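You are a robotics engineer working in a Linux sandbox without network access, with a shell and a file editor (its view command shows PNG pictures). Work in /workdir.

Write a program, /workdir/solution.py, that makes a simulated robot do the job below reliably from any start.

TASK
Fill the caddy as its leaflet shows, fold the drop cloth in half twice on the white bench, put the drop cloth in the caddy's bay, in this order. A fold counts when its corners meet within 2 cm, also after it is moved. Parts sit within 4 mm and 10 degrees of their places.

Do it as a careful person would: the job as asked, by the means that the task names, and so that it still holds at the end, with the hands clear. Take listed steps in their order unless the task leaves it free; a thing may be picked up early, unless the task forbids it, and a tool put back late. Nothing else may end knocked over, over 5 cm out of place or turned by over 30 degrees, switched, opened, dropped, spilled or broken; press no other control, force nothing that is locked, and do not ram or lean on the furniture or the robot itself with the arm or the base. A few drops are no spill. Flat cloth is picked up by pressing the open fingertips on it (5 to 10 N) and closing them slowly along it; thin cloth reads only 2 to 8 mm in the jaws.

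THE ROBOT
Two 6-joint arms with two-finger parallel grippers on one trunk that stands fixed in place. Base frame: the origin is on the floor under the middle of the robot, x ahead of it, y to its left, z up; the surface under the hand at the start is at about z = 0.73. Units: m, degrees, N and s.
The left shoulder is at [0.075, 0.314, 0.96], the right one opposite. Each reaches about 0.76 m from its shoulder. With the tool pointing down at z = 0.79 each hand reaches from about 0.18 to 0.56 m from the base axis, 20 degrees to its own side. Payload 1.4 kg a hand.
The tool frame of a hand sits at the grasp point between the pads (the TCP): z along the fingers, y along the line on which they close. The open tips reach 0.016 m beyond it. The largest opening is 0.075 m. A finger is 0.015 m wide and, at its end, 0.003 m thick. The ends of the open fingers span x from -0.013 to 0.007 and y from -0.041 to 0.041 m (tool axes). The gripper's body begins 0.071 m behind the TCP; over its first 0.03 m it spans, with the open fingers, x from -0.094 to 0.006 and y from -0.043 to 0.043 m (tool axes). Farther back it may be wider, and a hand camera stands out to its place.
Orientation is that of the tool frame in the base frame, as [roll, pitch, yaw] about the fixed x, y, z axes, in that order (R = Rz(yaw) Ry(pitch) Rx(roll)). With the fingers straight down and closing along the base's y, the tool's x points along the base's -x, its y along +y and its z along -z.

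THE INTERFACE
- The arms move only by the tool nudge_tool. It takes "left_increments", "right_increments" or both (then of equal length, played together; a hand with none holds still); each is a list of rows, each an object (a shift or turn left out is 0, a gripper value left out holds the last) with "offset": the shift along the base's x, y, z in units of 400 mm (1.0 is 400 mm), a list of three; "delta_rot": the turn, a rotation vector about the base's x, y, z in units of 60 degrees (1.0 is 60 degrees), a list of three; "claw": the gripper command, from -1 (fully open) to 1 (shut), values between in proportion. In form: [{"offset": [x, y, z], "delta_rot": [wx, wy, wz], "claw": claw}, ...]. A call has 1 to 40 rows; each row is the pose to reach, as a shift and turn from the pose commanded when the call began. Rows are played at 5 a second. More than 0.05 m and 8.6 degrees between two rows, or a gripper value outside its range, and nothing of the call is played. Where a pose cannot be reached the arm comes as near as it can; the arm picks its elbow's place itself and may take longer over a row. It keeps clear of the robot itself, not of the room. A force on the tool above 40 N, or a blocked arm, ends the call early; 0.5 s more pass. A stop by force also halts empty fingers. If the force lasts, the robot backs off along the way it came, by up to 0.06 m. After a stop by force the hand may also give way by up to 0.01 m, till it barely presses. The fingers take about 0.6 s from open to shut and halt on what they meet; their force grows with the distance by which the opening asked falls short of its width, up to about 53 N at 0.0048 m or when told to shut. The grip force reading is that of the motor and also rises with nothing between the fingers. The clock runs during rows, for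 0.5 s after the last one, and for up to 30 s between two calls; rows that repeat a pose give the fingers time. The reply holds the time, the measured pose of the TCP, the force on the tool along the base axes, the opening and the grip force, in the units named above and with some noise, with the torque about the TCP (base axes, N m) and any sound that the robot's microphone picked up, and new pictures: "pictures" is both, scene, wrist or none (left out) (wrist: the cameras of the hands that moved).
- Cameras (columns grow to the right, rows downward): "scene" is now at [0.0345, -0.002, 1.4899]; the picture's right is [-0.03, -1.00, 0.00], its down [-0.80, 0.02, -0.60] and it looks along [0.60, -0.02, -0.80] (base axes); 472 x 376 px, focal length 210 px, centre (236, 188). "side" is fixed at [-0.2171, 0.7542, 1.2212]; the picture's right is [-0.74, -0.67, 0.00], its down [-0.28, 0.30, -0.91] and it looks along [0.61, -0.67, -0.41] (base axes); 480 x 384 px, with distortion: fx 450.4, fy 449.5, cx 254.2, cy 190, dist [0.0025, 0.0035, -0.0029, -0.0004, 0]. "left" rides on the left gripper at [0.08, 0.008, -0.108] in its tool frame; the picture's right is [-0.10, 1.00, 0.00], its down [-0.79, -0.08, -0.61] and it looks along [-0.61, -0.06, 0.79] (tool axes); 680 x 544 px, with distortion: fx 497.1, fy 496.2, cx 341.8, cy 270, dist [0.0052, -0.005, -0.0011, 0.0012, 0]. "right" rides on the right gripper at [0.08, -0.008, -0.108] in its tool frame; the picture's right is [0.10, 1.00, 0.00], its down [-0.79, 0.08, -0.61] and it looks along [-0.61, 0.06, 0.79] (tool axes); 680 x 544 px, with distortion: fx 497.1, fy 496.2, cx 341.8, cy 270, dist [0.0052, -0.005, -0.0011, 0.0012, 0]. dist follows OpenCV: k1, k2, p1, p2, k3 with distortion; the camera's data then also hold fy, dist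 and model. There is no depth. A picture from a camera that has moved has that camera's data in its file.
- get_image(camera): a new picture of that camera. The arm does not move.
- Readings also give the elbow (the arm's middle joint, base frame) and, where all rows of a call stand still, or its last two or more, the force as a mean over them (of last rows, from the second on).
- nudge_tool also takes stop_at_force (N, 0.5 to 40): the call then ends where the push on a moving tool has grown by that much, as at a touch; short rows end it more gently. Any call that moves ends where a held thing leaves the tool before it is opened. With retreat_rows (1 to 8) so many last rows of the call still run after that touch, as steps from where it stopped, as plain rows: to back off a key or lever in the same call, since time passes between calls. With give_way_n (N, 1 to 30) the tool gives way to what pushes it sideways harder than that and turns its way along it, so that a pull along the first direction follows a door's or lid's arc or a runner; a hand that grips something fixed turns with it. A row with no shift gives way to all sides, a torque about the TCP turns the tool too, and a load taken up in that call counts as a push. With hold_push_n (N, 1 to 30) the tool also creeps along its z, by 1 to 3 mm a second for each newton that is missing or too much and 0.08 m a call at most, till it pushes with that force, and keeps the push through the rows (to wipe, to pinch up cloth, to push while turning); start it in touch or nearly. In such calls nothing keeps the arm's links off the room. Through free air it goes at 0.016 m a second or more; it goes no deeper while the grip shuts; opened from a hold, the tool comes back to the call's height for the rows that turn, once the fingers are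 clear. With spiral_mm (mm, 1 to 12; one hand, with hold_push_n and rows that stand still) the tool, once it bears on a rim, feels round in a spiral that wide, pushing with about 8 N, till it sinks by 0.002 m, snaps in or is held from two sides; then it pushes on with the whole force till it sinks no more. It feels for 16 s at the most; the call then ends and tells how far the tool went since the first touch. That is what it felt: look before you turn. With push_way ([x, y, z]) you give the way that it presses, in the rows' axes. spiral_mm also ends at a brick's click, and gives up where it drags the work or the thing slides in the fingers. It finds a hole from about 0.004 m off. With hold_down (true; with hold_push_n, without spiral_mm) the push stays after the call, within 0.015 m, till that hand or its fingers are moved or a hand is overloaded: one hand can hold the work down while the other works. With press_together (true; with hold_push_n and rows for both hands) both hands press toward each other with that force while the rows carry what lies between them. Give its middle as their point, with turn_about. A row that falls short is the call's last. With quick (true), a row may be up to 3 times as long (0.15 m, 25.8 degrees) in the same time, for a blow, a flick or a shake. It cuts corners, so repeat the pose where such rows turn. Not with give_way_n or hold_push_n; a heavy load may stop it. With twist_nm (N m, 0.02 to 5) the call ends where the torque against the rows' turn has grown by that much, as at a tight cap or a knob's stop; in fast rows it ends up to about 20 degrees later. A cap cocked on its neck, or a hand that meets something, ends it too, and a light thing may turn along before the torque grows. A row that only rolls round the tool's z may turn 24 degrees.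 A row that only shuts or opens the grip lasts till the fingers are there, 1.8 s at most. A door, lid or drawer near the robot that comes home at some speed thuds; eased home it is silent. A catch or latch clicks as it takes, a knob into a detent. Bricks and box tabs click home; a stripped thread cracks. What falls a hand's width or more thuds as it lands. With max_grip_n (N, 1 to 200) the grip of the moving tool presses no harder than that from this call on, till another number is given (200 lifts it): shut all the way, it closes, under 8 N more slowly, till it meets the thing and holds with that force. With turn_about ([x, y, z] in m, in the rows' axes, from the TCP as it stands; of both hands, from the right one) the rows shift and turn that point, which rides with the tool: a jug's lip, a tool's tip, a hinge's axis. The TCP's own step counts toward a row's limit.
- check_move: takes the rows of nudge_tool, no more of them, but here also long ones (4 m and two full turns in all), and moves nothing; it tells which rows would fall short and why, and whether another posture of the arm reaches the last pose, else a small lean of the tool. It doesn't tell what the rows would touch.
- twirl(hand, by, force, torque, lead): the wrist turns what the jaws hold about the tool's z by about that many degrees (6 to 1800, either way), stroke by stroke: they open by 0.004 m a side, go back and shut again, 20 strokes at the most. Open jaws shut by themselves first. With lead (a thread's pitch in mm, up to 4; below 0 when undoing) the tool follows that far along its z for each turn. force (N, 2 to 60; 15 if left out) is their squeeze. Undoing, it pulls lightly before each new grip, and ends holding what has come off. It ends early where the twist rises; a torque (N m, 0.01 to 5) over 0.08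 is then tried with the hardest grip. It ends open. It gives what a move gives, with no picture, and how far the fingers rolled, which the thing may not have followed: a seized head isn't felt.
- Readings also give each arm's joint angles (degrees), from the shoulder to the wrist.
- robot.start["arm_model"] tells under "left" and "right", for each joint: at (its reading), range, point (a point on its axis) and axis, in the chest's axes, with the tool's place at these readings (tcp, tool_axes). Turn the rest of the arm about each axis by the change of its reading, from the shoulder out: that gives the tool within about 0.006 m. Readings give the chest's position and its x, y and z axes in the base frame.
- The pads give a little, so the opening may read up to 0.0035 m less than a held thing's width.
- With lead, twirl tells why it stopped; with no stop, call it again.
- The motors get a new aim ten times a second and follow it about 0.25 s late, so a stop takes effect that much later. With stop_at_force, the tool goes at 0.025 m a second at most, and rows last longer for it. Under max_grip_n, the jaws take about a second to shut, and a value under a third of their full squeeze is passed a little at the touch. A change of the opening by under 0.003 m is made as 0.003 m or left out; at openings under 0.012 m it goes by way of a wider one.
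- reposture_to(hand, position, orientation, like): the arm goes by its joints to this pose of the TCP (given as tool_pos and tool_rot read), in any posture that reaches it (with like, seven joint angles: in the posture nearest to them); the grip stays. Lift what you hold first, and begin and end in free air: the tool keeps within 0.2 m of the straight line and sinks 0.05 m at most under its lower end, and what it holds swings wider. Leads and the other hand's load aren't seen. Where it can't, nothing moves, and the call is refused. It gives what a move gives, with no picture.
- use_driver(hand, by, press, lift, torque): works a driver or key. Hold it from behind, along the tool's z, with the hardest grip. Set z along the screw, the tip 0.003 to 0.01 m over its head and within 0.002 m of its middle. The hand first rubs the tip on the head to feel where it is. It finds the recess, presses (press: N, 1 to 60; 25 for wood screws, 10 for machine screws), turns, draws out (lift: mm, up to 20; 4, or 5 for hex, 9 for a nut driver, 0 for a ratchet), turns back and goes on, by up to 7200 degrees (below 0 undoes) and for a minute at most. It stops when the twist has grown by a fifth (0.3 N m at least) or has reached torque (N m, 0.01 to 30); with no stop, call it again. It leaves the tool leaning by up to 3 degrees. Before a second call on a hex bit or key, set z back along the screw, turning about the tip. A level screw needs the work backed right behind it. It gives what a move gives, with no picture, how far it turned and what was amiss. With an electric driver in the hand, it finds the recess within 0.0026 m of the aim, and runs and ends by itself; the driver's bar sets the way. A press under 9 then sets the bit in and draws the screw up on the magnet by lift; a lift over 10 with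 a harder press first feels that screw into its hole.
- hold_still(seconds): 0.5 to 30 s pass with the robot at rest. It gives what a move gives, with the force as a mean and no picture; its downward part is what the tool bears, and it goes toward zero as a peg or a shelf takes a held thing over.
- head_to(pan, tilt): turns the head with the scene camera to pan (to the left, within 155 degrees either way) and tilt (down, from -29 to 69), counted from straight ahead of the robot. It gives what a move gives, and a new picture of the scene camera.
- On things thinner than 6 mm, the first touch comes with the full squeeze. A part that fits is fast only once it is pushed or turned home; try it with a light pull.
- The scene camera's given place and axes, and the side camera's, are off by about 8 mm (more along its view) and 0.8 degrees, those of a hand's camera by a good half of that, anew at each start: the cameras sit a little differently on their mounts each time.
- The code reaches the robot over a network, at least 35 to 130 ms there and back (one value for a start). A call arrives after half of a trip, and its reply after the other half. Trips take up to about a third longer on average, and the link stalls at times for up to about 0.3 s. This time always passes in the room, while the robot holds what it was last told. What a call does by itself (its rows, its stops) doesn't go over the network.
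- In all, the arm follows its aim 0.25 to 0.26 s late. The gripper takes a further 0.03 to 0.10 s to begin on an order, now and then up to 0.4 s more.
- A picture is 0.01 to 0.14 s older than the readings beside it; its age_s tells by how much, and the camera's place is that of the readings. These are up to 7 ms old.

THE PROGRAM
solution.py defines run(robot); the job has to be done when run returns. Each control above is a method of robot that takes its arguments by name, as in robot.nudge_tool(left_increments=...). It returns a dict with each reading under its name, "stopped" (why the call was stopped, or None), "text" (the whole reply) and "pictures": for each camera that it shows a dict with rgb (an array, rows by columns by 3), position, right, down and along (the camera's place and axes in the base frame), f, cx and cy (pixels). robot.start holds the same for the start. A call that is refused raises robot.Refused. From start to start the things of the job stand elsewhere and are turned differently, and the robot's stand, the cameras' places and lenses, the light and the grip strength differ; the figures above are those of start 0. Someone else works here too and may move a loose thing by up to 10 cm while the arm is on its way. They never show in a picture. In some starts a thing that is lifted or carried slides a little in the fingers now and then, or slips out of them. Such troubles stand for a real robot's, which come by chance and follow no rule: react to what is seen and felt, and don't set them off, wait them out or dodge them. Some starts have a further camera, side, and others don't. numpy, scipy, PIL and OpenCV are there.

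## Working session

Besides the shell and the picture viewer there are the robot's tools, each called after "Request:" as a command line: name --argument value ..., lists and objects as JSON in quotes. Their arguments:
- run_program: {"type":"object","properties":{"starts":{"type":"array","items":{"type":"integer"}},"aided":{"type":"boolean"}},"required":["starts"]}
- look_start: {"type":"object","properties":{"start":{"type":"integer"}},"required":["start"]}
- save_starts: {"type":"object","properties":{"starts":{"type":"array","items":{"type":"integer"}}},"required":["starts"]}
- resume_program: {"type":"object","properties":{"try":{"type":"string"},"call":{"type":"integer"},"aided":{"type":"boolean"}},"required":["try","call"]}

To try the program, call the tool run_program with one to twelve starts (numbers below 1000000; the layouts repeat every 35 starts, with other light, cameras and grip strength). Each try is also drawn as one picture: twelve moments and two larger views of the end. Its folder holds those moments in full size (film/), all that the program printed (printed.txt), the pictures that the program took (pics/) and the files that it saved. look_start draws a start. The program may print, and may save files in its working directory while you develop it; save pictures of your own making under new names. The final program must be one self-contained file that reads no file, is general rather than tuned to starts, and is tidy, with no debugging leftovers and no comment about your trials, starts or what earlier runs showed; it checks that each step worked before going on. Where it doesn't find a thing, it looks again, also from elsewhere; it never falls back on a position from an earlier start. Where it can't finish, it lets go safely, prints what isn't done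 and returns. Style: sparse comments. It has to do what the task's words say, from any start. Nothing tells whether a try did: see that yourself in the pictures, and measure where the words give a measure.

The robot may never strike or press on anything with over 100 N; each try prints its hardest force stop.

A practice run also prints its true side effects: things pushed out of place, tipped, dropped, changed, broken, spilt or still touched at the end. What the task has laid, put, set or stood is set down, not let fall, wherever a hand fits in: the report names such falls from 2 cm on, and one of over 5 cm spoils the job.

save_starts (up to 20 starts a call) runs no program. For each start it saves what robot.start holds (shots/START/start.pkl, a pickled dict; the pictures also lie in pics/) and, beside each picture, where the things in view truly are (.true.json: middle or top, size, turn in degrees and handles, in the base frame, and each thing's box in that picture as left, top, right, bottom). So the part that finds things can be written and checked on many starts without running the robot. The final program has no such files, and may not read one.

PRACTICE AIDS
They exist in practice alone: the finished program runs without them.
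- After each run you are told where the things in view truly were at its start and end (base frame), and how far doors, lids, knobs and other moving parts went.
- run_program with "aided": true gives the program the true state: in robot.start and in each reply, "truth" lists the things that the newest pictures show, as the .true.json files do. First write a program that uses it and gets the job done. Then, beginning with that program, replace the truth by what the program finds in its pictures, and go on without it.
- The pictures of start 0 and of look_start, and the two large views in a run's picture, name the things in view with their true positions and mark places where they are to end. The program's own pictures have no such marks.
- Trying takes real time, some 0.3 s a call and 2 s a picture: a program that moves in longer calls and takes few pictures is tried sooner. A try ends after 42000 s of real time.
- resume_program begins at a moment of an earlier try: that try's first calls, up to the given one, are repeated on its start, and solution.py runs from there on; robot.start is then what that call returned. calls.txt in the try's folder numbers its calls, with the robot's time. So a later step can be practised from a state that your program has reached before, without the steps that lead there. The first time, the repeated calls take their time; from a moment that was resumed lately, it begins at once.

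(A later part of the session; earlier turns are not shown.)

```bash
cd /workdir && cat src/p_cloth.py src/q_fold.py
```

```text
# ------------------------------------------------------ hands for the cloth

TIP = np.array([0.001, 0, 0.0145])


def attitude(heading, lean, towards=None):
    """A hand's heading, and the level vector by which its fingers lean."""
    heading = np.asarray(heading)
    return np.concatenate([heading[..., None], lean * level(heading if towards is None else towards)[..., :2]], -1)


def attitude_of(R):
    lean = np.arccos(-R[2, 2]) * unit(R[:2, 2])
    return np.r_[bearing(-turn([-lean[1], lean[0], 0]) @ R[:, 0]), lean]


def tip_pose(tips, attitudes):
    """Tool poses whose fingertips rest on these points."""
    heading, x, y = np.moveaxis(attitudes, -1, 0)
    R = turn(np.stack([y, -x, 0 * x], -1)) @ hand_frame(heading, 0)
    return tips - R @ TIP + UP * 0.0055 * np.abs(R[..., 2, :1]), R


def unwound(arm, point, heading):
    """The heading, within half a turn of the arm's direction to the point."""
    outward = bearing(point - arm.base)
    return outward + wrap(heading - outward)


def present(arm):
    """Where the fingertips are, and the hand's attitude."""
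    p, R = arm.pose()
    heading, *lean = attitude_of(R)
    return p + R @ TIP, np.r_[unwound(arm, p, heading), lean]


def shortfalls(world, arm, pose, width):
    """By how much the joints' play and the room round hand and wrist fall short of what is wanted, in metres."""
    q, spheres = arm.joints(*pose), hand_spheres(width)
    spheres = spheres[spheres[:, 2] < -0.01]
    centres, radii = arm_spheres(arm.chain(q), width)
    return [*(0.1 * (0.16 - margins(q))).T, 0.016 - trunk_clearance(arm, spheres, *pose), 0.018 - world.clearance(spheres, *pose),
            0.012 - (world.distance(centres[:, WRIST_SPHERES]) - radii[WRIST_SPHERES]).min(-1)]


def fit_attitudes(world, tips, wishes, weights, width, even=()):
    """Hand poses along the ways of the fingertips, with attitudes as near to the wishes as reach and room allow.

    The arms in even keep both fingertips at one height. Also gives the worst shortfall.
    """
    arms, wish = list(tips), np.array(list(wishes.values()))

    def judge(x):
        changes = (x - 10).reshape(wish.shape)
        poses = {arm: tip_pose(np.array(tips[arm]), attitudes) for arm, attitudes in zip(arms, wish + changes)}
        lacks = [lack for arm in arms for lack in shortfalls(world, arm, poses[arm], width)]
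        postures = {arm: arm.q for arm in world.arms if arm.opening == 0} | {arm: arm.joints(*poses[arm]) for arm in arms}
        if len(postures) > 1:
            lacks.append(0.025 - arms_gap(postures, width))
        return changes, poses, np.maximum(lacks, 0)

    def residuals(x):
        changes, poses, lacks = judge(x)
        slopes = [30 * poses[arm][1][:, 2, 1] for arm in even]
        bends = 2 * np.diff(changes, axis=1, prepend=changes[:, :1])
        return np.vstack([150 * lacks, *slopes, *(changes * weights).mT, *bends.mT]).T.ravel()

    # The unknowns are kept away from zero because the solver's steps are relative.
    x, count = np.full(wish.size, 10.0), wish.shape[1]
    near = np.eye(count) + np.eye(count, k=-1)
    pattern = np.tile(np.kron(near, np.ones((len(residuals(x)) // count, 3))), len(arms))
    fits = []
    for nudges in np.random.default_rng(0).uniform(-0.1, 0.1, (5, len(arms), 1, 3)) * np.arange(5)[:, None, None, None]:
        fits.append(least_squares(residuals, x + np.repeat(nudges, count, 1).ravel(), jac_sparsity=pattern,
                                  bounds=(8.9, 11.1), diff_step=1e-3, max_nfev=40, ftol=1e-3))
        changes, poses, lacks = judge(min(fits, key=lambda fit: fit.cost).x)
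        if lacks.max() < 0.004:
            break
    log('   GAPS %.3f' % lacks.max(), np.unravel_index(lacks.argmax(), lacks.shape) if lacks.max() > .004 else '', ' | '.join(' '.join('%d/%d' % (np.degrees(d[0]), np.degrees(norm(d[1:]))) for d in (c[-1:] if count < 5 else c[[3, 6, 9, -1]])) for c in changes))  #D
    return poses, lacks.max()


class Sites:
    """Many places on the bench, to be rated as places for the cloth."""

    def __init__(self, world, xs, ys, yaws):
        self.world = world
        self.x, self.y, self.yaw = (a.ravel() for a in np.meshgrid(xs, ys, radians(yaws)))

    def at(self, along, across, height=0):
        return np.c_[self.x, self.y, 0 * self.x + BENCH + height] + along * level(self.yaw) + across * level(self.yaw + pi / 2)

    def clutter(self, along, across):
        """How much there is in the way of cloth that lies between these bounds."""
        ground = np.array([self.at(x, y) for x in np.linspace(*along, 9) for y in np.linspace(*across, 9)])
        _, _, board, caddy = self.world.regions(ground)
        return (6 * board.mean(0) + 20 * caddy.mean(0) + 150 * np.maximum(0, 0.012 - self.world.distance(ground + 0.03 * UP).min(0))
                + 100 * np.maximum(0, self.world.sheet.place[0] - 0.225 - ground[..., 0].min(0)))

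    def strain(self, arm, spot, heading, lean, towards, width, twists=(0,), leans=(0,)):
        """How much a hand lacks of reach and room; at a price it may twist, and lean outwards. Angles in degrees."""
        tips, costs = self.at(*spot), []
        wish = attitude(self.yaw + radians(heading), radians(lean), self.yaw + radians(towards))
        for twist, more in product(twists, leans):
            pose = tip_pose(tips, wish + attitude(0 * self.yaw + radians(twist), radians(more), bearing(tips - arm.base)))
            costs.append(100 * np.maximum(np.max(shortfalls(self.world, arm, pose, width), 0), 0) + (abs(twist) + more) / 30)
        return np.min(costs, 0)

    def off_board(self, along, across):
        """By how much a rectangle's sides come too near to the board."""
        sides = self.world.board.local(np.array([self.at(x, y) for x in np.linspace(*along, 9) for y in across]))
        return np.maximum(0, 0.01 - box_distance(sides, (-0.075, -0.145, -1), (0.075, 0.145, 1)).min(0))

    def best(self, cost):
        i = cost.argmin()
        log('   GAPS SITE %.3f %.3f %.0f cost %.2f' % (self.x[i], self.y[i], np.degrees(self.yaw[i]), cost[i]))  #D
        return self.x[i], self.y[i], self.yaw[i]


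def first_site(world, left, right):
    """Where the cloth is to lie after the first fold: aslant between caddy and board, handy for both arms."""
    sites = Sites(world, np.arange(0.33, 0.43, 0.015), np.arange(0.04, 0.22, 0.01), np.arange(-75, -44, 5))
    sides, give = (-0.15, 0.15), ((0, 15, 30), (0, 15, 30, 45))
    cost = 2 * sites.clutter((-0.03, 0.2), sides) + 200 * sites.off_board((0, 0.2), sides) + 60 * sites.off_board((-0.04, 0), sides)
    cost += sites.strain(left, (-0.035, 0.129, 0.18), -90, 20, -40, 0, *give) + sites.strain(left, (0.185, 0.129, 0.009), -90, 10, -90, 0, *give)
    cost += sites.strain(right, (-0.035, -0.129, 0.18), 90, 23, 140, 0) + sites.strain(right, (0.185, -0.129, 0.009), 90, 20, 120, 0)
    cost += sites.strain(left, (0.017, 0, 0.002), 0, 27, 0, 0.04) + sites.strain(right, (0.178, 0, 0.003), 180, 20, 180, 0.04, leans=(0, 15))
    return Half(sites.best(cost + np.abs(sites.yaw - radians(-50)) + 5 * np.abs(sites.x - 0.345)))


def second_site(world, right):
    """Where the cloth is to lie after the second fold, so that the right hand gets at its crease and its corners."""
    sites = Sites(world, np.arange(0.31, 0.38, 0.015), np.arange(-0.105, 0.12, 0.015), np.arange(-45, 1, 7.5))
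    cost = sites.clutter((-0.01, 0.21), (-0.05, 0.155))
    cost += np.min([sites.strain(right, (0.168, 0.128, 0.009), heading, lean, 60, 0) + lean / 40 + (180 - heading) / 60
                    for heading in (165, 145, 125) for lean in (0, 15, 30, 40)], 0)
    cost += np.maximum(sites.strain(right, (0.03, 0.02, 0.016), 35, 42, 35, 0.07), sites.strain(right, (0, 0, 0.04), 35, 42, 35, 0.07))
    return Quarter(sites.best(cost + 2 * np.abs(sites.yaw - radians(-10)) + 10 * np.abs(sites.x - 0.34) + 10 * np.maximum(0, -0.05 - sites.y)))


# -------------------------------------------------------- folding the cloth

EMPTY, TWO_LAYERS, FOUR_LAYERS = 0.0008, 0.0025, 0.0038


class Folder(Filler):
    """Folds the cloth by lifting its middle and draping it, and carries it by its corners."""

    def plan(self, tips, wishes, weights, width, even=()):
        poses, lack = fit_attitudes(self.world, tips, wishes, weights, width, even)
        if lack > 0.016:
            raise Trouble('the hands have no room at the cloth')
        return poses

    def stance(self, wishes, firmness, width, even=()):
        """A pose for each hand's wish of fingertips and attitude."""
        tips = {arm: [tip + 0.03 * UP * (arm in even), tip] for arm, (tip, _) in wishes.items()}
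        poses = self.plan(tips, {arm: [wish] * 2 for arm, (_, wish) in wishes.items()}, np.array(firmness), width, even)
        return {arm: (p[1], R[1]) for arm, (p, R) in poses.items()}

    def locate(self, guess, reach, spots, height, lean=0.0):
        """The cloth near where it is expected. Each hand looks from over its spot along its heading, if need be from elsewhere."""
        for higher, swing in ((0, 0), (0.05, 0.4), (0.05, -0.4)):
            wishes = {arm: (spot + (height + higher) * UP, attitude(heading + swing, lean)) for arm, (spot, heading) in spots.items()}
            with suppress(Trouble):
                goals = self.stance(wishes, 1, OPEN)
                self.travel(goals, openings=dict.fromkeys(goals, OPEN), rest=2, pictures='wrist')
                found, share = fit_landmark(guess, [self.picture(arm) for arm in goals], reach)
                report(self, 'located', found, share)  #D
                if share > 0.4:
                    return found
        raise Trouble('the cloth does not lie as it should')

    def bear_down(self, arms, force, **options):
        return self.send({arm: list(np.linspace(arm.aim, arm.pushing(-force * UP), 4)[1:]) for arm in arms}, max_grip_n=200, **options)

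    def lift_fingers(self, poses):
        self.send({arm: list(np.linspace(arm.aim, arm.q + arm.lag[:, 0], 3)) for arm in poses})
        self.move({arm: arm.line([arm.raised(p, R, p[2] + 0.008)]) for arm, (p, R) in poses.items()}, 0.25, rest=1)

    def press_on(self, arm, pose, cloth, spot, force):
        """Press the open fingertips on the cloth, again and again till the picture shows them on the spot."""
        p, R = pose
        for attempt in range(7):
            self.reach({arm: arm.raised(p, R, p[2] + 0.007)}, 0.001, speed=0.25)
            self.move({arm: arm.line([(p - 0.004 * UP, R)])}, 0.15, free=False)
            self.bear_down([arm], force, pictures='wrist')
            seen = fingertips_on(cloth, self.picture(arm), spot[2])
            report(self, 'set', arm, cloth, seen, spot)  #D
            error = at_height(cloth.world(seen) - cloth.world(spot), 0) if seen is not None else 0 * UP
            if attempt == 6 or abs(error @ R[:, 1]) < 0.001 + 0.0002 * attempt and norm(error) < 0.0028 + 0.0003 * attempt:
                return p, R
            self.lift_fingers({arm: (p, R)})
            p = p - (0.8 if attempt < 1 else 0.5) * error

    def set_fingers(self, cloth, pinches, force):
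        """Each hand in turn comes to press where its pinch is to be."""
        poses = self.stance({arm: (cloth.world(spot), attitude(cloth.place[2] + heading, radians(lean)))
                             for arm, (spot, heading, lean, _) in pinches.items()}, [3, 1, 1], 0.04, list(pinches))
        for arm, (p, R) in poses.items():
            self.travel({arm: arm.raised(p, R, p[2] + 0.04)}, stay=True, openings={arm: pinches[arm][-1]})
        self.reach({arm: arm.raised(p, R, p[2] + 0.016) for arm, (p, R) in poses.items()}, tries=1)
        return {arm: self.press_on(arm, pose, cloth, pinches[arm][0], force) for arm, pose in poses.items()}

    def pinch(self, poses, force):
        """Close the pressing fingertips along the cloth and lift it a little; a hand that stays empty presses harder."""
        openings = {arm: arm.opening for arm in poses}
        for _ in range(3):
            for _ in range(3):
                widest = max(arm.width for arm in poses)
                if self.grip(dict.fromkeys(poses, 0), max(2, round(widest / 0.007))) or max(arm.width for arm in poses) < 0.004:
                    break
                self.bear_down(poses, force, openings={arm: arm.width for arm in poses})
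            note(self, 'closed', *poses)  #D
            self.lift_fingers(poses)
            report(self, 'pinched')  #D
            poses, force = {arm: pose for arm, pose in poses.items() if arm.width < EMPTY}, force + 2
            if not poses:
                return
            self.grip({arm: openings[arm] + 0.003 for arm in poses}, 4)
            self.move({arm: arm.line([(p - 0.004 * UP, R)]) for arm, (p, R) in poses.items()}, 0.15, free=False)
            self.bear_down(poses, force)
        raise Trouble('the fingers get no hold of the cloth')

    def carry(self, poses, stages):
        """Lead the hands through the poses, in stages that each end at a pose and have a speed."""
        first = 1
        for last, speed in stages:
            for _ in range(3):
                arrived = self.move({arm: arm.line(list(zip(p, R))[first:last + 1]) for arm, (p, R) in poses.items()}, speed, rest=2)
                if min(arm.width for arm in poses) < EMPTY:
                    raise Trouble('the cloth has slipped from the fingers')
                if arrived:
                    break
                first += min(last - first, 1 + sum(norm(p[first:last + 1] - arm.pose()[0], axis=1) for arm, (p, _) in poses.items()).argmin())
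            report(self, 'carried', last, poses)  #D
            if max(norm(arm.pose()[0] - p[last]) for arm, (p, _) in poses.items()) > 0.03:
                raise Blocked('the hands were stopped with the cloth')
            first = last + 1

    def drape(self, hang, goal, way, spin, drag, twist=0.0):
        """Lift the cloth till it hangs, turn it, and lay it down along way so that the hands end at goal.

        Rolling the hands against each other by twist as the cloth touches down shifts its layers sideways.
        """
        starts = {arm: present(arm) for arm in self.arms}
        middle = np.mean([tip for tip, _ in starts.values()], 0)
        begin, top = goal - (hang + drag + 0.02) * way, BENCH + hang + 0.024
        bent, end = at_height(begin + 0.04 * way, top - 0.042), at_height(goal, BENCH + 0.009)
        centres = [at_height(middle, z) for z in (middle[2], BENCH + 0.25 * hang, BENCH + 0.65 * hang)]
        centres += [*np.linspace(at_height(middle, top), at_height(begin, top), 4), at_height(begin, top - 0.012), *np.linspace(bent, end, 5)]
        turns = spin * np.clip((np.arange(13) - 3) / 3, 0, 1)
        trailing, twists = np.interp(range(13), (8, 12), (0, radians(35))), np.interp(range(13), (2, 6, 8, 12), (0, twist, twist, 0))
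        tips, wishes = {}, {}
        for arm, (tip, (heading, *lean)) in starts.items():
            tips[arm] = centres + about(UP, turns) @ at_height(tip - middle, 0) + np.outer(twists, 0.008 * arm.side * UP)
            leans = about(UP, turns) @ [*lean, 0] - np.outer(trailing - arm.side * twists, way)
            wishes[arm] = np.c_[heading + turns, leans[:, :2]]
        weights = np.array([(10, 10, 10)] + [(0.8, 0.4, 0.4)] * 5 + [(1.2, 0.8, 0.8)] * 3 + [(0.8, 0.4, 0.4)] * 4)
        self.carry(self.plan(tips, wishes, weights, 0), ((3, 0.5), (6, 0.5), (8, 0.25), (12, 0.4)))

    def release(self, arms, aside, opening=0.024):
        """Open the fingers and draw them out of the cloth."""
        self.grip(dict.fromkeys(arms, opening), 2)
        paths = {}
        for arm in arms:
            p, R = arm.pose()
            out = p - 0.025 * R[:, 2] + 0.012 * aside
            paths[arm] = arm.line([arm.raised(out, R, out[2] + height) for height in (0.001, 0.05)])
        self.move(paths, 0.4)

    def find_sheet(self):
        self.park(*self.arms)
        sheet = follow_landmark(self.world.sheet, self.look_round(0, 56), radians(np.arange(-24, 25, 4)))
        spots = {arm: (sheet.world([0, 0.135 * arm.side, 0]), sheet.place[2] - arm.side * pi / 2) for arm in self.arms}
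        return self.locate(sheet, 0.05, spots, 0.2)

    def fold_once(self, sheet):
        """Gives the folded cloth as it lies."""
        site = first_site(self.world, *self.arms)
        yaw, way = site.place[2], level(site.place[2])
        pinches = {arm: ((0, (Sheet.HALF[1] - 0.018) * arm.side, 0.001), -arm.side * pi / 2, 15, 0.042) for arm in self.arms}
        self.pinch(self.set_fingers(sheet, pinches, 6), 6)
        self.drape(0.1855, site.world([0.185, 0, 0]), way, yaw - sheet.place[2], 0.03, radians(11))
        self.release(self.arms, way)
        self.park(self.right)
        return self.locate(site, 0.06, {self.left: (site.world([-0.02, 0, 0]), yaw)}, 0.17)

    def fold_again(self, half):
        """The left hand keeps hold of the new crease. Gives the folded cloth as it lies."""
        site = second_site(self.world, self.right)
        yaw, way = site.place[2], level(site.place[2] + pi / 2)
        left, right = self.arms
        pinches = {right: ((0.178, -0.0005, 0.003), pi, 26, 0.043), left: ((0.018, -0.0003, 0.002), 0, 27, 0.0405)}
        self.pinch(self.set_fingers(half, pinches, 9), 9)
        if left.width < TWO_LAYERS:
            raise Trouble('the fingers hold only the upper layer of the cloth')
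        self.drape(0.128, site.world([0.0915, 0.135, 0]), way, yaw - half.place[2], 0.025)
        self.release([right], way)
        self.rest_crease(way)
        return self.locate(site, 0.025, {self.right: (site.world([-0.025, -0.035, 0]), yaw + 0.7)}, 0.1, 0.3)

    def rest_crease(self, way):
        """Let the folded cloth lie by itself for a moment, and take the loop of its crease again."""
        left, (p, R) = self.left, self.left.pose()
        astride = p + 0.003 * way + (0.018 * abs(R[2, 1]) - 0.004) * UP, R
        self.grip({left: 0.014}, 2)
        self.move({left: left.line([astride])}, 0.15, {left: 0.036}, free=False)
        self.move({left: left.line([(astride[0] - 0.02 * R[:, 2], R)])}, 0.25, rest=6)
        report(self, 'bench')  #D
        self.reach({left: astride}, tries=1, speed=0.2, rest=1)
        self.grip({left: 0.018}, 3)
        self.reach({left: (p, R)}, tries=1, speed=0.15)
        self.grip({left: 0}, 4)
        report(self, 'again')  #D

    def take_corners(self, quarter):
        """The left hand raises the crease till the corners stand up as a flap, and the right takes them by their faces."""
        left, right = self.arms
        corner, (crease, held) = quarter.world([0.004, 0.008, 0]), present(left)
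        edge = unit(at_height(crease - 0.012 * level(quarter.place[2]) - corner, 0))
        slant = radians(50)
        heading = bearing(edge) - slant
        base = level(heading)
        length, inset = (crease - corner) @ edge + 0.003, (crease - corner) @ np.cross(edge, UP)
        top = corner + (length * cos(slant) + inset * sin(slant)) * base + (length * sin(slant) - inset * cos(slant) + 0.008) * UP
        spot = corner + 0.034 * base + 0.017 * UP
        poses = self.stance({right: (spot, attitude(heading, radians(45))), left: (top, attitude(heading - 0.3, radians(25), heading + pi))},
                            [[[2]], [[0.6]]], 0.07)
        p, R = poses[right]
        self.travel({right: tip_pose(spot - 0.05 * base + 0.06 * UP, attitude_of(R) - np.r_[0, 0.25 * base[:2]])})
        rising = [tip_pose(crease + t * (top - crease), held + t * wrap(attitude_of(poses[left][1]) - held)) for t in (0.25, 0.5, 0.75, 1)]
        self.move({left: left.line(rising)}, 0.4)
        self.reach({left: rising[-1]}, tries=1)
        self.reach({right: (p - 0.032 * base + 0.02 * UP, R)}, tries=1)
        for deeper in (0, 0.008, 0.016):
            self.reach({right: (p + deeper * base, R)}, tries=2, speed=0.3, openings={right: OPEN})
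            self.grip({right: 0}, 6)
            self.send({right: [right.aim] * 2}, {right: 0})
            report(self, 'corners', deeper)  #D
            if right.width > FOUR_LAYERS:
                break
            self.grip({right: OPEN}, 4)
        else:
            raise Trouble('the fingers do not get all corners of the cloth')
        self.move({left: left.line(rising[-2::-1])}, 0.5)
        self.release([left], edge)
        self.park(left)

    def laying(self, goal):
        """The way on which the right hand hangs the cloth and lays it down at goal, and how awkward that is."""
        tip, (heading, *lean) = present(self.right)
        inward = goal.frame[1] @ unit(np.array([0.18, 0.115, 0]))
        end = goal.world([0.02, 0.033, goal.floor + 0.011])
        begin, hanging = end + 0.182 * inward, BENCH + goal.floor + 0.207
        top = hanging + (0.09 if goal.floor else 0.035)
        over = at_height(tip + 0.07 * unit(np.r_[lean, 0]), top)
        tips = [*np.linspace(tip, over, 4), *np.linspace(over, at_height(begin, top), 4)[1:]]
        tips += [at_height(begin + t * (end - begin), hanging + drop * (end[2] - hanging))
                 for t, drop in ((0, 0), (0.2, 0.15), (0.5, 0.45), (0.8, 0.78), (1, 1))]
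        last = unwound(self.right, end, bearing(inward) + pi / 2)
        keys = [np.r_[heading, lean], np.r_[heading, np.multiply(lean, 0.3)], attitude(last, 0.4, bearing(inward)), attitude(last, 0.8, bearing(inward))]
        wishes = np.stack([np.interp(range(12), (0, 3, 6, 8, 11), np.repeat(column, (1, 1, 2, 1))) for column in np.transpose(keys)], 1)
        weights = np.array([(10, 10, 10)] + [(1, 0.4, 0.4)] * 10 + [(1.5, 1, 1)])
        poses, lack = fit_attitudes(self.world, {self.right: tips}, {self.right: wishes}, weights, 0.01)
        change = wrap(attitude_of(poses[self.right][1][-1]) - wishes[-1])
        return 100 * lack + abs(change[0]) + norm(change[1:]), poses, goal

    def lay(self, *goals):
        """Lay the cloth down at the handiest of the goals, and give that."""
        cost, poses, goal = min((self.laying(goal) for goal in goals), key=lambda option: option[0])
        log('   GAPS cost %.2f' % cost)  #D
        if cost > 3.5:
            raise Trouble('the hand has no room to lay the cloth down')
        self.carry(poses, ((3, 0.5), (7, 0.5), (11, 0.35)))
        return goal

    def stow(self):
        self.refind_caddy()
        caddy = self.world.caddy
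        goal = self.lay(*(Quarter([*caddy.world([0.065 * side, 0.055 - 0.09 * side, 0])[:2], caddy.place[2] + side * pi / 2], Caddy.FLOOR)
                          for side in (1, -1)))
        self.release([self.right], 0 * UP, 0.016)
        report(self, 'bay')  #D
        middle = goal.world([0.09, 0.065, 0])
        heading = bearing(middle - self.right.base)
        return self.locate(goal, 0.04, {self.right: (middle - 0.08 * level(heading), heading)}, 0.2)
```

```bash
cd /workdir && cat src/c_view.py; cat dev/lib.py; cat dev/dc.sh dev/x21.py dev/report.py; cat /tmp/c1.txt /tmp/c2.txt
```

```text
# ------------------------------------------------------------------ vision

# Outline of a finger in the hand camera's view: x, y beyond the pad's face, z (tool axes).
FINGER = np.array([[6.6, 23.6, -52], [6.6, 7.55, -13.6], [6.5, 2.7, 14.3], [5.9, 0, 13.7],
                   [-4.4, 0, 13.7], [-17, 0, -0.4], [-56.6, 2.7, -43.9]]) / 1000


def finger_outlines(width):
    return [(FINGER + [0, width / 2, 0]) * [1, side, 1] for side in (1, -1)]


class Edges:
    """Contour samples: points, tangents, and the colour step from left to right of each (zero for any step)."""

    def __init__(self, points, tangents, step):
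        self.points = np.reshape(points, (-1, 3))
        self.tangents = np.broadcast_to(tangents, self.points.shape)
        self.steps = np.broadcast_to(np.asarray(step, float), self.points.shape)

    @staticmethod
    def join(parts):
        return Edges(*(np.vstack([getattr(e, name) for e in parts]) for name in ('points', 'tangents', 'steps')))

    @staticmethod
    def line(a, b, count, step):
        a, b = np.array(a, float), np.array(b, float)
        return Edges(a + np.outer((np.arange(count) + 1) / (count + 1), b - a), unit(b - a), step)

    @staticmethod
    def circle(centre, radius, count, step):
        a = np.arange(count) * 2 * pi / count
        return Edges(centre + radius * level(a), level(a + pi / 2), step)

    def moved(self, p, R):
        return Edges(self.points @ R.T + p, self.tangents @ R.T, self.steps)

    def __getitem__(self, index):
        return Edges(self.points[index], self.tangents[index], self.steps[index])


class View:
    """An undistorted picture with the pose of its camera."""

    def __init__(self, picture, arm=None, q=None):
        self.focal = np.array([picture['f'], picture.get('fy', picture['f'])])
        self.centre = np.array([picture['cx'], picture['cy']], float)
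        lens = np.vstack([np.c_[np.diag(self.focal), self.centre], [0, 0, 1]])
        rgb = cv2.undistort(np.asarray(picture['rgb']), lens, np.array(picture.get('dist', np.zeros(5)), float))[:440]
        self.image = cv2.GaussianBlur(rgb.astype(np.float32), (0, 0), 0.7)
        self.hidden = np.ones(rgb.shape[:2], np.uint8)
        self.hidden[4:-4, 4:-4] = 0
        self.p, self.R = np.array(picture['position'], float), camera_axes(picture)
        self.arm, self.blurs = arm, {}
        if arm:
            self.q, self.width, self.play = arm.q if q is None else q, arm.width, np.zeros(6)
            self.place()

    def tool(self):
        return self.arm.pose(self.q + self.play)

    def place(self):
        p, R = self.tool()
        self.p, self.R = p + R @ self.arm.eye[0], R @ self.arm.eye[1]

    def hide_gripper(self):
        p, R = self.tool()
        self.hidden[430:] = 1
        for outline in finger_outlines(self.width):
            uv = self.project(np.vstack([outline, outline[0] - [0.04, 0, 0]]) @ R.T + p)
            polygon = [uv.round().astype(np.int32)]
            cv2.fillPoly(self.hidden, polygon, 1)
            cv2.polylines(self.hidden, polygon, True, 1, 7)
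        return self

    def without(self, parts):
        """The same view with these parts masked."""
        view = copy(self)
        view.hidden = self.hidden.copy()
        for part in parts:
            ring = (part.radius + 0.001) * level(np.arange(16) * pi / 8) @ frame_along(part.axis, unit(part.axis + NORTH + 0.3)).T
            points = np.vstack([ring + part.along(s) for s in (part.sunk, part.length)])
            if ((points - self.p) @ self.R[:, 2]).min() > 0.02:
                cv2.fillConvexPoly(view.hidden, cv2.convexHull(self.project(points).round().astype(np.int32)), 1)
        return view

    def project(self, points):
        c = (points - self.p) @ self.R
        return c[..., :2] / np.maximum(c[..., 2:], 1e-3) * self.focal + self.centre

    def ray(self, uv):
        xy = (np.asarray(uv) - self.centre) / self.focal
        return np.concatenate([xy, np.ones_like(xy[..., :1])], -1) @ self.R.T

    def on_plane(self, uv, z):
        ray = self.ray(uv)
        return self.p + ray * (z - self.p[2]) / np.minimum(ray[..., 2:], -1e-3)

    def sample(self, uv, image=None):
        """Picture values at pixel positions, and whether these can be seen."""
        at = np.clip(uv, -9, 9999).astype(np.float32).reshape(-1, uv.shape[-2], 2)
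        values = cv2.remap(self.image if image is None else image, at, None, cv2.INTER_LINEAR)
        seen = cv2.remap(self.hidden, at, None, cv2.INTER_NEAREST, borderValue=1) == 0
        return values.reshape(uv.shape[:-1] + values.shape[2:]), seen.reshape(uv.shape[:-1])

    def normals(self, edges):
        uv = self.project(edges.points)
        along = unit(self.project(edges.points + 1e-4 * edges.tangents) - uv)
        return uv, along[:, ::-1] * [-1, 1]

    def match(self, edges, reach):
        """The strongest fitting colour step near each sample: pixel, normal, found, visible."""
        uv, normal = self.normals(edges)
        s = np.arange(-reach - 1.5, reach + 1.6, 0.5)
        colours, seen = self.sample(uv[:, None] + normal[:, None] * s[:, None])
        change = (colours[:, 4:] - colours[:, :-4]) * (seen[:, 4:] & seen[:, :-4])[..., None]
        size = norm(edges.steps, axis=1)[:, None]
        slope = np.where(size > 0, np.einsum('nsc,nc->ns', change, unit(edges.steps)), norm(change, axis=2))
        s, size = s[2:-2], np.where(size > 0, size, 50)
        peaks = (slope[:, 1:-1] >= slope[:, :-2]) & (slope[:, 1:-1] > slope[:, 2:])
        merit = np.minimum(slope, 0.3 * size) * (1 - 0.5 * (s / s[-1]) ** 2) + 0.05 * slope
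        k = 1 + (merit[:, 1:-1] * peaks).argmax(1)
        i = np.arange(len(k))
        a, b, c = slope[i, k - 1], slope[i, k], slope[i, k + 1]
        offset = s[k] + 0.25 * np.clip((a - c) / np.minimum(a - 2 * b + c, -1e-6), -2, 2)
        visible = seen[:, seen.shape[1] // 2]
        found = visible & peaks[i, k - 1] & (b > np.maximum(0.1 * size[:, 0], 2.5)) & seen[i, k] & seen[i, k + 4]
        return uv + normal * offset[:, None], normal, found, visible

    def misfit(self, points, pixels, normal):
        """Distances from matched edges in pixels, and their gradients by the points."""
        c = (points - self.p) @ self.R
        scaled = normal * self.focal / c[:, 2:]
        gradient = np.c_[scaled, -(scaled * c[:, :2]).sum(1) / c[:, 2]] @ self.R.T
        return ((self.project(points) - pixels) * normal).sum(1), gradient

    def contrast(self, uv, normal, steps, gap):
        """How well each colour step shows between two points gap pixels to either side; 0 where hidden."""
        if gap not in self.blurs:
            self.blurs[gap] = cv2.GaussianBlur(self.image, (0, 0), gap / 2).round().astype(np.uint8)
        (a, left), (b, right) = (self.sample(uv + side * gap * normal, self.blurs[gap]) for side in (-1, 1))
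        weights = (steps / (0.5 * (steps ** 2).sum(-1, keepdims=True))).astype(np.float32)
        return np.clip(np.einsum('...c,...c', b - a.astype(np.float32), weights), -0.5, 1) * (left & right)

    def support(self, edges, shifts, gap):
        """How many samples of the contour show when it is shifted in space."""
        return self.contrast(self.project(edges.points + shifts[:, None]), self.normals(edges)[1], edges.steps, gap).sum(1)


def grid(reach, step):
    """Level offsets on a square grid."""
    x = np.arange(-int(reach / step), int(reach / step) + 1) * step
    return np.stack([*np.meshgrid(x, x), np.zeros((len(x), len(x)))], -1).reshape(-1, 3)


def twist_jacobian(points, gradient, centre):
    """Derivatives by a turn about centre and by a shift of the points."""
    return np.c_[np.cross(points - centre, gradient), gradient]


def robust_step(residual, jacobian, scale, state, spread):
    """One Gauss-Newton step with Cauchy weights and a Gaussian prior round zero."""
    weight = 1 / (1 + (residual / scale) ** 2) / (2 * scale) ** 2
    normal = jacobian.T @ (jacobian * weight[:, None]) + np.diag(1 / spread ** 2)
    return -np.linalg.solve(normal, jacobian.T @ (weight * residual) + state / spread ** 2)


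def fit_camera(view, edges, reaches, turn_spread, shift_spread):
    """Move the camera till the edges fit. Gives the numbers of fitting and of visible samples."""
    state, spread = np.zeros(6), np.repeat([turn_spread, shift_spread], 3)
    for reach in reaches:
        pixels, normal, found, visible = view.match(edges, reach)
        for _ in range(3):
            residual, gradient = view.misfit(edges.points[found], pixels[found], normal[found])
            step = robust_step(residual, -twist_jacobian(edges.points[found], gradient, view.p), reach / 4, state, spread)
            state += step
            view.R, view.p = turn(step[:3]) @ view.R, view.p + step[3:]
    return (np.abs(residual) < 1).sum(), visible.sum()


def calibrate_eye(arm, pictures):
    """Find the hand camera's mount from the outline of the open fingers."""
    view = View(pictures[0])
    view.image = np.sort([View(picture).image for picture in pictures], 0)[-2]
    view.p, view.R = arm.eye
    parts = []
    for side, outline in zip((1, -1), finger_outlines(arm.width)):
        parts += [Edges.line(a, b, count, [50 * side] * 3) for a, b, count in zip(outline, outline[1:], (14, 8, 3, 4, 8, 12))]
    fitting, visible = fit_camera(view, Edges.join(parts), (30, 20, 12, 8, 5, 3, 2, 2), 0.007, 0.005)
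    if fitting > 0.6 * visible:
        arm.eye = view.p, view.R
    return fitting > 0.6 * visible
import sys,glob,pickle,json,os,time
sys.path[:0]=['/workdir']
from tile import tile
for _f in sorted(glob.glob('/workdir/src/*.py')): exec(compile(open(_f).read(),_f,'exec'))
np.set_printoptions(precision=4,suppress=True,linewidth=170)
def bgr(a): return np.ascontiguousarray(np.clip(a,0,255).astype(np.uint8)[...,::-1])
def shot(s): return pickle.load(open(f'/workdir/shots/{s}/start.pkl','rb'))
def truth(s): return json.load(open(f'/workdir/shots/{s%35}/pics/000_scene.true.json'))['things']
def dots(v,uv,col=(255,0,255),r=1,k=1):
    for u in np.reshape(uv,(-1,2)):
        if np.abs(u).max()<5000: cv2.circle(v,(int(((u[0]+.5)*k-.5)*16),int(((u[1]+.5)*k-.5)*16)),int(16*r),col,-1,cv2.LINE_AA,4)
def rect(view,o,ex,ey,nx,ny):
    i,j=np.meshgrid(np.arange(nx),np.arange(ny))
    v,s=view.sample(view.project(np.asarray(o)+i[...,None]*np.asarray(ex)+j[...,None]*np.asarray(ey)));return v,s
def calls(run,pics=True):
    d=glob.glob(f'/workdir/runs/{run}')[0];out=[]
    with open(d+'/calls.pkl','rb') as f:
        while True:
            try:out.append(pickle.load(f))
            except (EOFError,pickle.UnpicklingError):break
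    return out
def decode(r):
    r=dict(r)
    if r.get('pictures'):r['pictures']={c:{**p,'rgb':cv2.imdecode(p['rgb'],1)} for c,p in r['pictures'].items()}
    return r
class EndOfLog(BaseException):pass
class Replay:
    class Refused(Exception):pass
    def __init__(s,run):s.c=calls(run);s.start=decode(s.c[0][2]);s.n=0;s.truth={};s._truth(s.start)
    def _truth(s,r):
        t=r.get('truth') or []
        if isinstance(t,dict):t=t.get('things',[])
        if t:s.fresh=t
        for x in t:s.truth[x['name']]=x
    def __getattr__(s,name):
        if name.startswith('_'):raise AttributeError(name)
        def call(**k):
            s.n+=1
            if s.n>=len(s.c) or s.c[s.n][0]!=name:raise EndOfLog(f'{s.n} wanted {name}')
            s._truth(s.c[s.n][2]);return decode(s.c[s.n][2])
        return call
def log(*a):print(*a)
def true_marks(s):
    T={t['name']:t for t in truth(s)};oc=np.array(T['drop cloth']['own_corners']);c=T['paint caddy'];b=T['brown project board']
    return Caddy([*c['centre'][:2],radians(c['yaw'])]),Board([*b['centre'][:2],radians(b['yaw'])]),Sheet([*oc.mean(0)[:2],bearing(oc[3]+oc[2]-oc[0]-oc[1])])
def gauge(world,s):
    "p,R taking true coordinates to the program's"
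    A=np.array([m.frame[0] for m in true_marks(s)[:2]]);B=np.array([world.caddy.frame[0],world.board.frame[0]])
    R=about(UP,bearing(B[1]-B[0])-bearing(A[1]-A[0]));return B[1]-R@A[1],R
def surveyed(run):
    w=Worker(Replay(run));w.world=w.overview();views=w.survey();return w,views
def saved(s):
    "world, views, true parts of a stored survey"
    d=pickle.load(open(f'/workdir/v/sv{s}.pkl','rb'));views=[]
    for e in d['views']:
        v=View.__new__(View);v.__dict__.update(e);v.image=v.image.astype(np.float32);v.blurs={};v.name=v.arm;views.append(v)
    p,R=d['gauge'];T={}
    for t in d['truth']:
        if 'pot' in t['name']:T[t['name'].split()[0]]=(R@np.array(t['centre'])+p,t['tilt'],t['yaw'])
    return World(*(k(p) for k,p in zip((Caddy,Board,Sheet),d['marks']))),views,T
def crop_part(P,f,size=200,what=None):
    v=P.view;uv=v.project(f.middle);r=(f.length*.55+.012)*497/norm(v.p-f.middle);M=np.array([[2*r/size,0,uv[0]-r],[0,2*r/size,uv[1]-r]])
    src=bgr(v.image) if what is None else bgr(np.repeat(what[...,None],3,2)*255)
    im=cv2.warpAffine(src,M,(size,size),flags=cv2.WARP_INVERSE_MAP|cv2.INTER_CUBIC)
    pts,_,fa=(POT if f.is_pot else BRUSH).contour(f.foot[None],f.axis[None],v.p);dots(im,(v.project(pts[0][fa[0]])-uv+r)*size/2/r,r=.8);return im
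def arms_of(run):
    d=pickle.load(open(glob.glob(f'/workdir/runs/{run}')[0]+'/state.pkl','rb'));arms={}
    for s in d['arms']:
        a=Arm.__new__(Arm);a.__dict__.update({'tilt':np.array([-.002*s['side'],.015,0]),'attempt':None,'failures':[],'shyness':0,**s});arms[a.name]=a
    w=World(*(k(p) for k,p in zip((Caddy,Board,Sheet),d['marks'])));w.arms=tuple(arms.values());return arms,w
def view_of(c,n,arms,cam=None):
    r=decode(c[n][2]);cam=cam or next(iter(r['pictures']));a=arms[cam];a.read(next(c[i][2] for i in range(n,-1,-1) if 'left_tool_rot' in c[i][2]));return View(r['pictures'][cam],a).hide_gripper()
def arms_from(s):
    d=pickle.load(open(f'/workdir/states/s{s}.pkl','rb'));arms={}
    for x in d['arms']:
        a=Arm.__new__(Arm);a.__dict__.update({'tilt':np.array([-.002*x['side'],.015,0]),'attempt':None,'failures':[],'shyness':0,**x});arms[a.name]=a
    w=World(*(k(p) for k,p in zip((Caddy,Board,Sheet),d['marks'])));w.arms=tuple(arms.values());return arms,w
#!/bin/bash
# dc.sh driver : dry run of a cloth driver on ten starts
cd /workdir; export OMP_NUM_THREADS=1
timeout 550 python dev/dryc.py $1 ${A:-1 2 3 7 10 19} > /tmp/a.txt 2>&1 & timeout 550 python dev/dryc.py $1 ${B:-5 8 12 13 15 16} > /tmp/b.txt 2>&1; wait
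cat /tmp/a.txt /tmp/b.txt | grep -v "${HIDE:-GAPS 0.00[0-3]}" | grep -v '^ *File\|^ *[~^]\|^Trace\|^$' | grep -v 'GAPS sidle 0.0[2-9]\|GAPS sidle 0.[1-9]' | sed 's/np.int64//g' | tr -s ' ' | tr '\n' ';' | sed 's/--/\n--/g; s/GAPS //g'
exec(open('/workdir/dev/report.py').read())
STARTS = [1, 2, 3, 5, 7, 8, 10, 12, 13, 15, 16, 19]
def run(robot):
    w = fresh_state(Folder, Recorder(robot)); w.first_truth = dict(w.robot.truth); gauge_on(w); t0 = time.time()
    w.world.parts = {('seat', name): w.world.seat(name) for name in Caddy.HOLES} | {i: w.world.brush_at_home(i) for i in range(3)}
    for c in PAINTS:
        t = w.robot.truth.get(c + ' paint pot')
        if t and not isinstance(robot, Fake): w.world.parts[c] = Part(c, w.mine(t['centre']) - [0, 0, .022])
    if isinstance(robot, Fake): w.world.parts = {name: w.world.seat(name) for name in Caddy.HOLES}
    try:
        quarter = w.fold_again(w.fold_once(w.find_sheet()))
        w.take_corners(quarter); w.stow(); w.park(*w.arms)
    except Exception: log(traceback.format_exc()); print('ERR')
    finally: log('real %.0f sim %.0f' % (time.time() - t0, w.reply['time']))
ints = lambda a: str((1000 * np.asarray(a)).round().astype(int).tolist()).replace(' ', '')
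tenths = lambda a: str((1000 * np.asarray(a)).round(1).tolist()).replace(' ', '')
def spread(c): return round(1000 * max(norm(p - q) for p in c for q in c))
def true_corners(w, cams=None):
    "corners in the program's frame, or None without aid"
    if not w.robot.truth or isinstance(w.robot, Fake): return None
    for c in cams or (('side',) if 'side' in w.robot.start['pictures'] else ('scene',)):
        w.robot.get_image(camera=c)
    return w.mine(np.array(w.robot.truth['drop cloth']['own_corners']))
def report(w, tag, *a):
    t = '%d t%.0f' % (w.robot.n, w.reply['time'])
    if tag == 'over':
        log('  ', t, 'over', [tenths((present(h)[0] - s) @ np.c_[level(x[0]), level(x[0] + pi / 2), UP]) for h, (s, x) in a[0].items()])
        if len(a[0]) == 1 and w.robot.truth and not isinstance(w.robot, Fake): w.robot.get_image(camera=next(iter(a[0])).name)
        return
    if tag == 'set':
        h, mark, seen, spot = a
        return log('   >>', t, 'set', h.name[0], 'seen', None if seen is None else tenths(seen - spot), 'read', tenths(mark.local(present(h)[0]) - spot), 'F %.0f w %.1f' % (h.force[2], 1000 * h.width))
    if tag in ('led', 'bench', 'again', 'pinched') and w.robot.truth and not isinstance(w.robot, Fake): w.robot.get_image(camera='left')
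    if tag == 'carried' and a[0] in (8, 12) and len(a[1]) == 2:
        (pl, al), (pr, ar) = present(w.left), present(w.right); u = unit(at_height(pr - pl, 0)); v = np.cross(UP, u); v *= np.sign(v @ (a[1][w.left][0][12] - a[1][w.left][0][8]))
        log('   STATE', a[0], np.r_[1000 * norm(pl - pr), 1000 * (pl - pr)[2], np.degrees([wrap(al[0] - bearing(u)), al[1:] @ u[:2], -al[1:] @ v[:2], wrap(ar[0] - bearing(-u)), -ar[1:] @ u[:2], -ar[1:] @ v[:2]])].round().astype(int).tolist())
    if tag == 'carried' and a[0] not in (3, 11, 12): return
    if tag == 'located' and w.robot.truth and not isinstance(w.robot, Fake): c = w.mine(np.array(w.robot.truth['drop cloth']['own_corners']))
    else: c = true_corners(w)
    widths = 'w ' + tenths([h.width for h in w.arms])
    if tag == 'located': w.mark = a[0]; widths = '%s %s share %.2f' % (type(a[0]).__name__, a[0].place, a[1])
    if c is None: return log('   >>', t, tag, widths)
    if tag == 'located':
        loc = w.mark.local(c); kind = type(w.mark)
        if kind is Sheet: loc -= np.array([[-1, 1, 0], [-1, -1, 0], [1, -1, 0], [1, 1, 0]]) * [*Sheet.HALF, 0]
        if kind is Half: loc -= np.array([[0, 1, 0], [0, -1, 0], [0, -1, 0], [0, 1, 0]]) * [*Sheet.HALF, 0]
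        log('   >>', t, tag, widths, tenths(loc[:, :2]), spread(c) if kind is Quarter else 'xo,e ' + tenths((loc[3] - loc[0] + loc[2] - loc[1])[:2] / 2) if kind is Half else ''); w.before = c
    elif tag in ('pinched', 'led'):
        log('   >>', t, tag, widths, 'moved', ints((c - w.before) @ w.mark.frame[1][:, :2])); w.before = c
    elif tag == 'corners':
        log('   >>', t, tag, a[0], widths, spread(c), ints((c - present(w.right)[0]) @ w.right.pose()[1])); w.robot.get_image(camera='right')
    elif tag == 'bay':
        log('   >>', t, 'BAY', spread(c), ints(w.world.caddy.local(c) - [0, .055, 0]))
    else:
        log('   >>', t, tag, a[0] if a else '', widths, spread(c), ints(c - c.mean(0)), 'z', ints(c[:, 2].min() - BENCH))
def gauge_on(w):
    if not w.robot.truth: return
    oc = np.array(w.first_truth['drop cloth']['own_corners']); true = Sheet([*oc.mean(0)[:2], bearing(oc[3] + oc[2] - oc[0] - oc[1])]); sh = Sheet(w.world.sheet.place)
    w.mine = lambda p: sh.world(true.local(np.array(p)))
18 Trouble('the yellow pot was not found')
18 120 132
14 EndOfLog('260 wanted nudge_tool')
14 96 260
16 EndOfLog('243 wanted nudge_tool')
16 88 243
```

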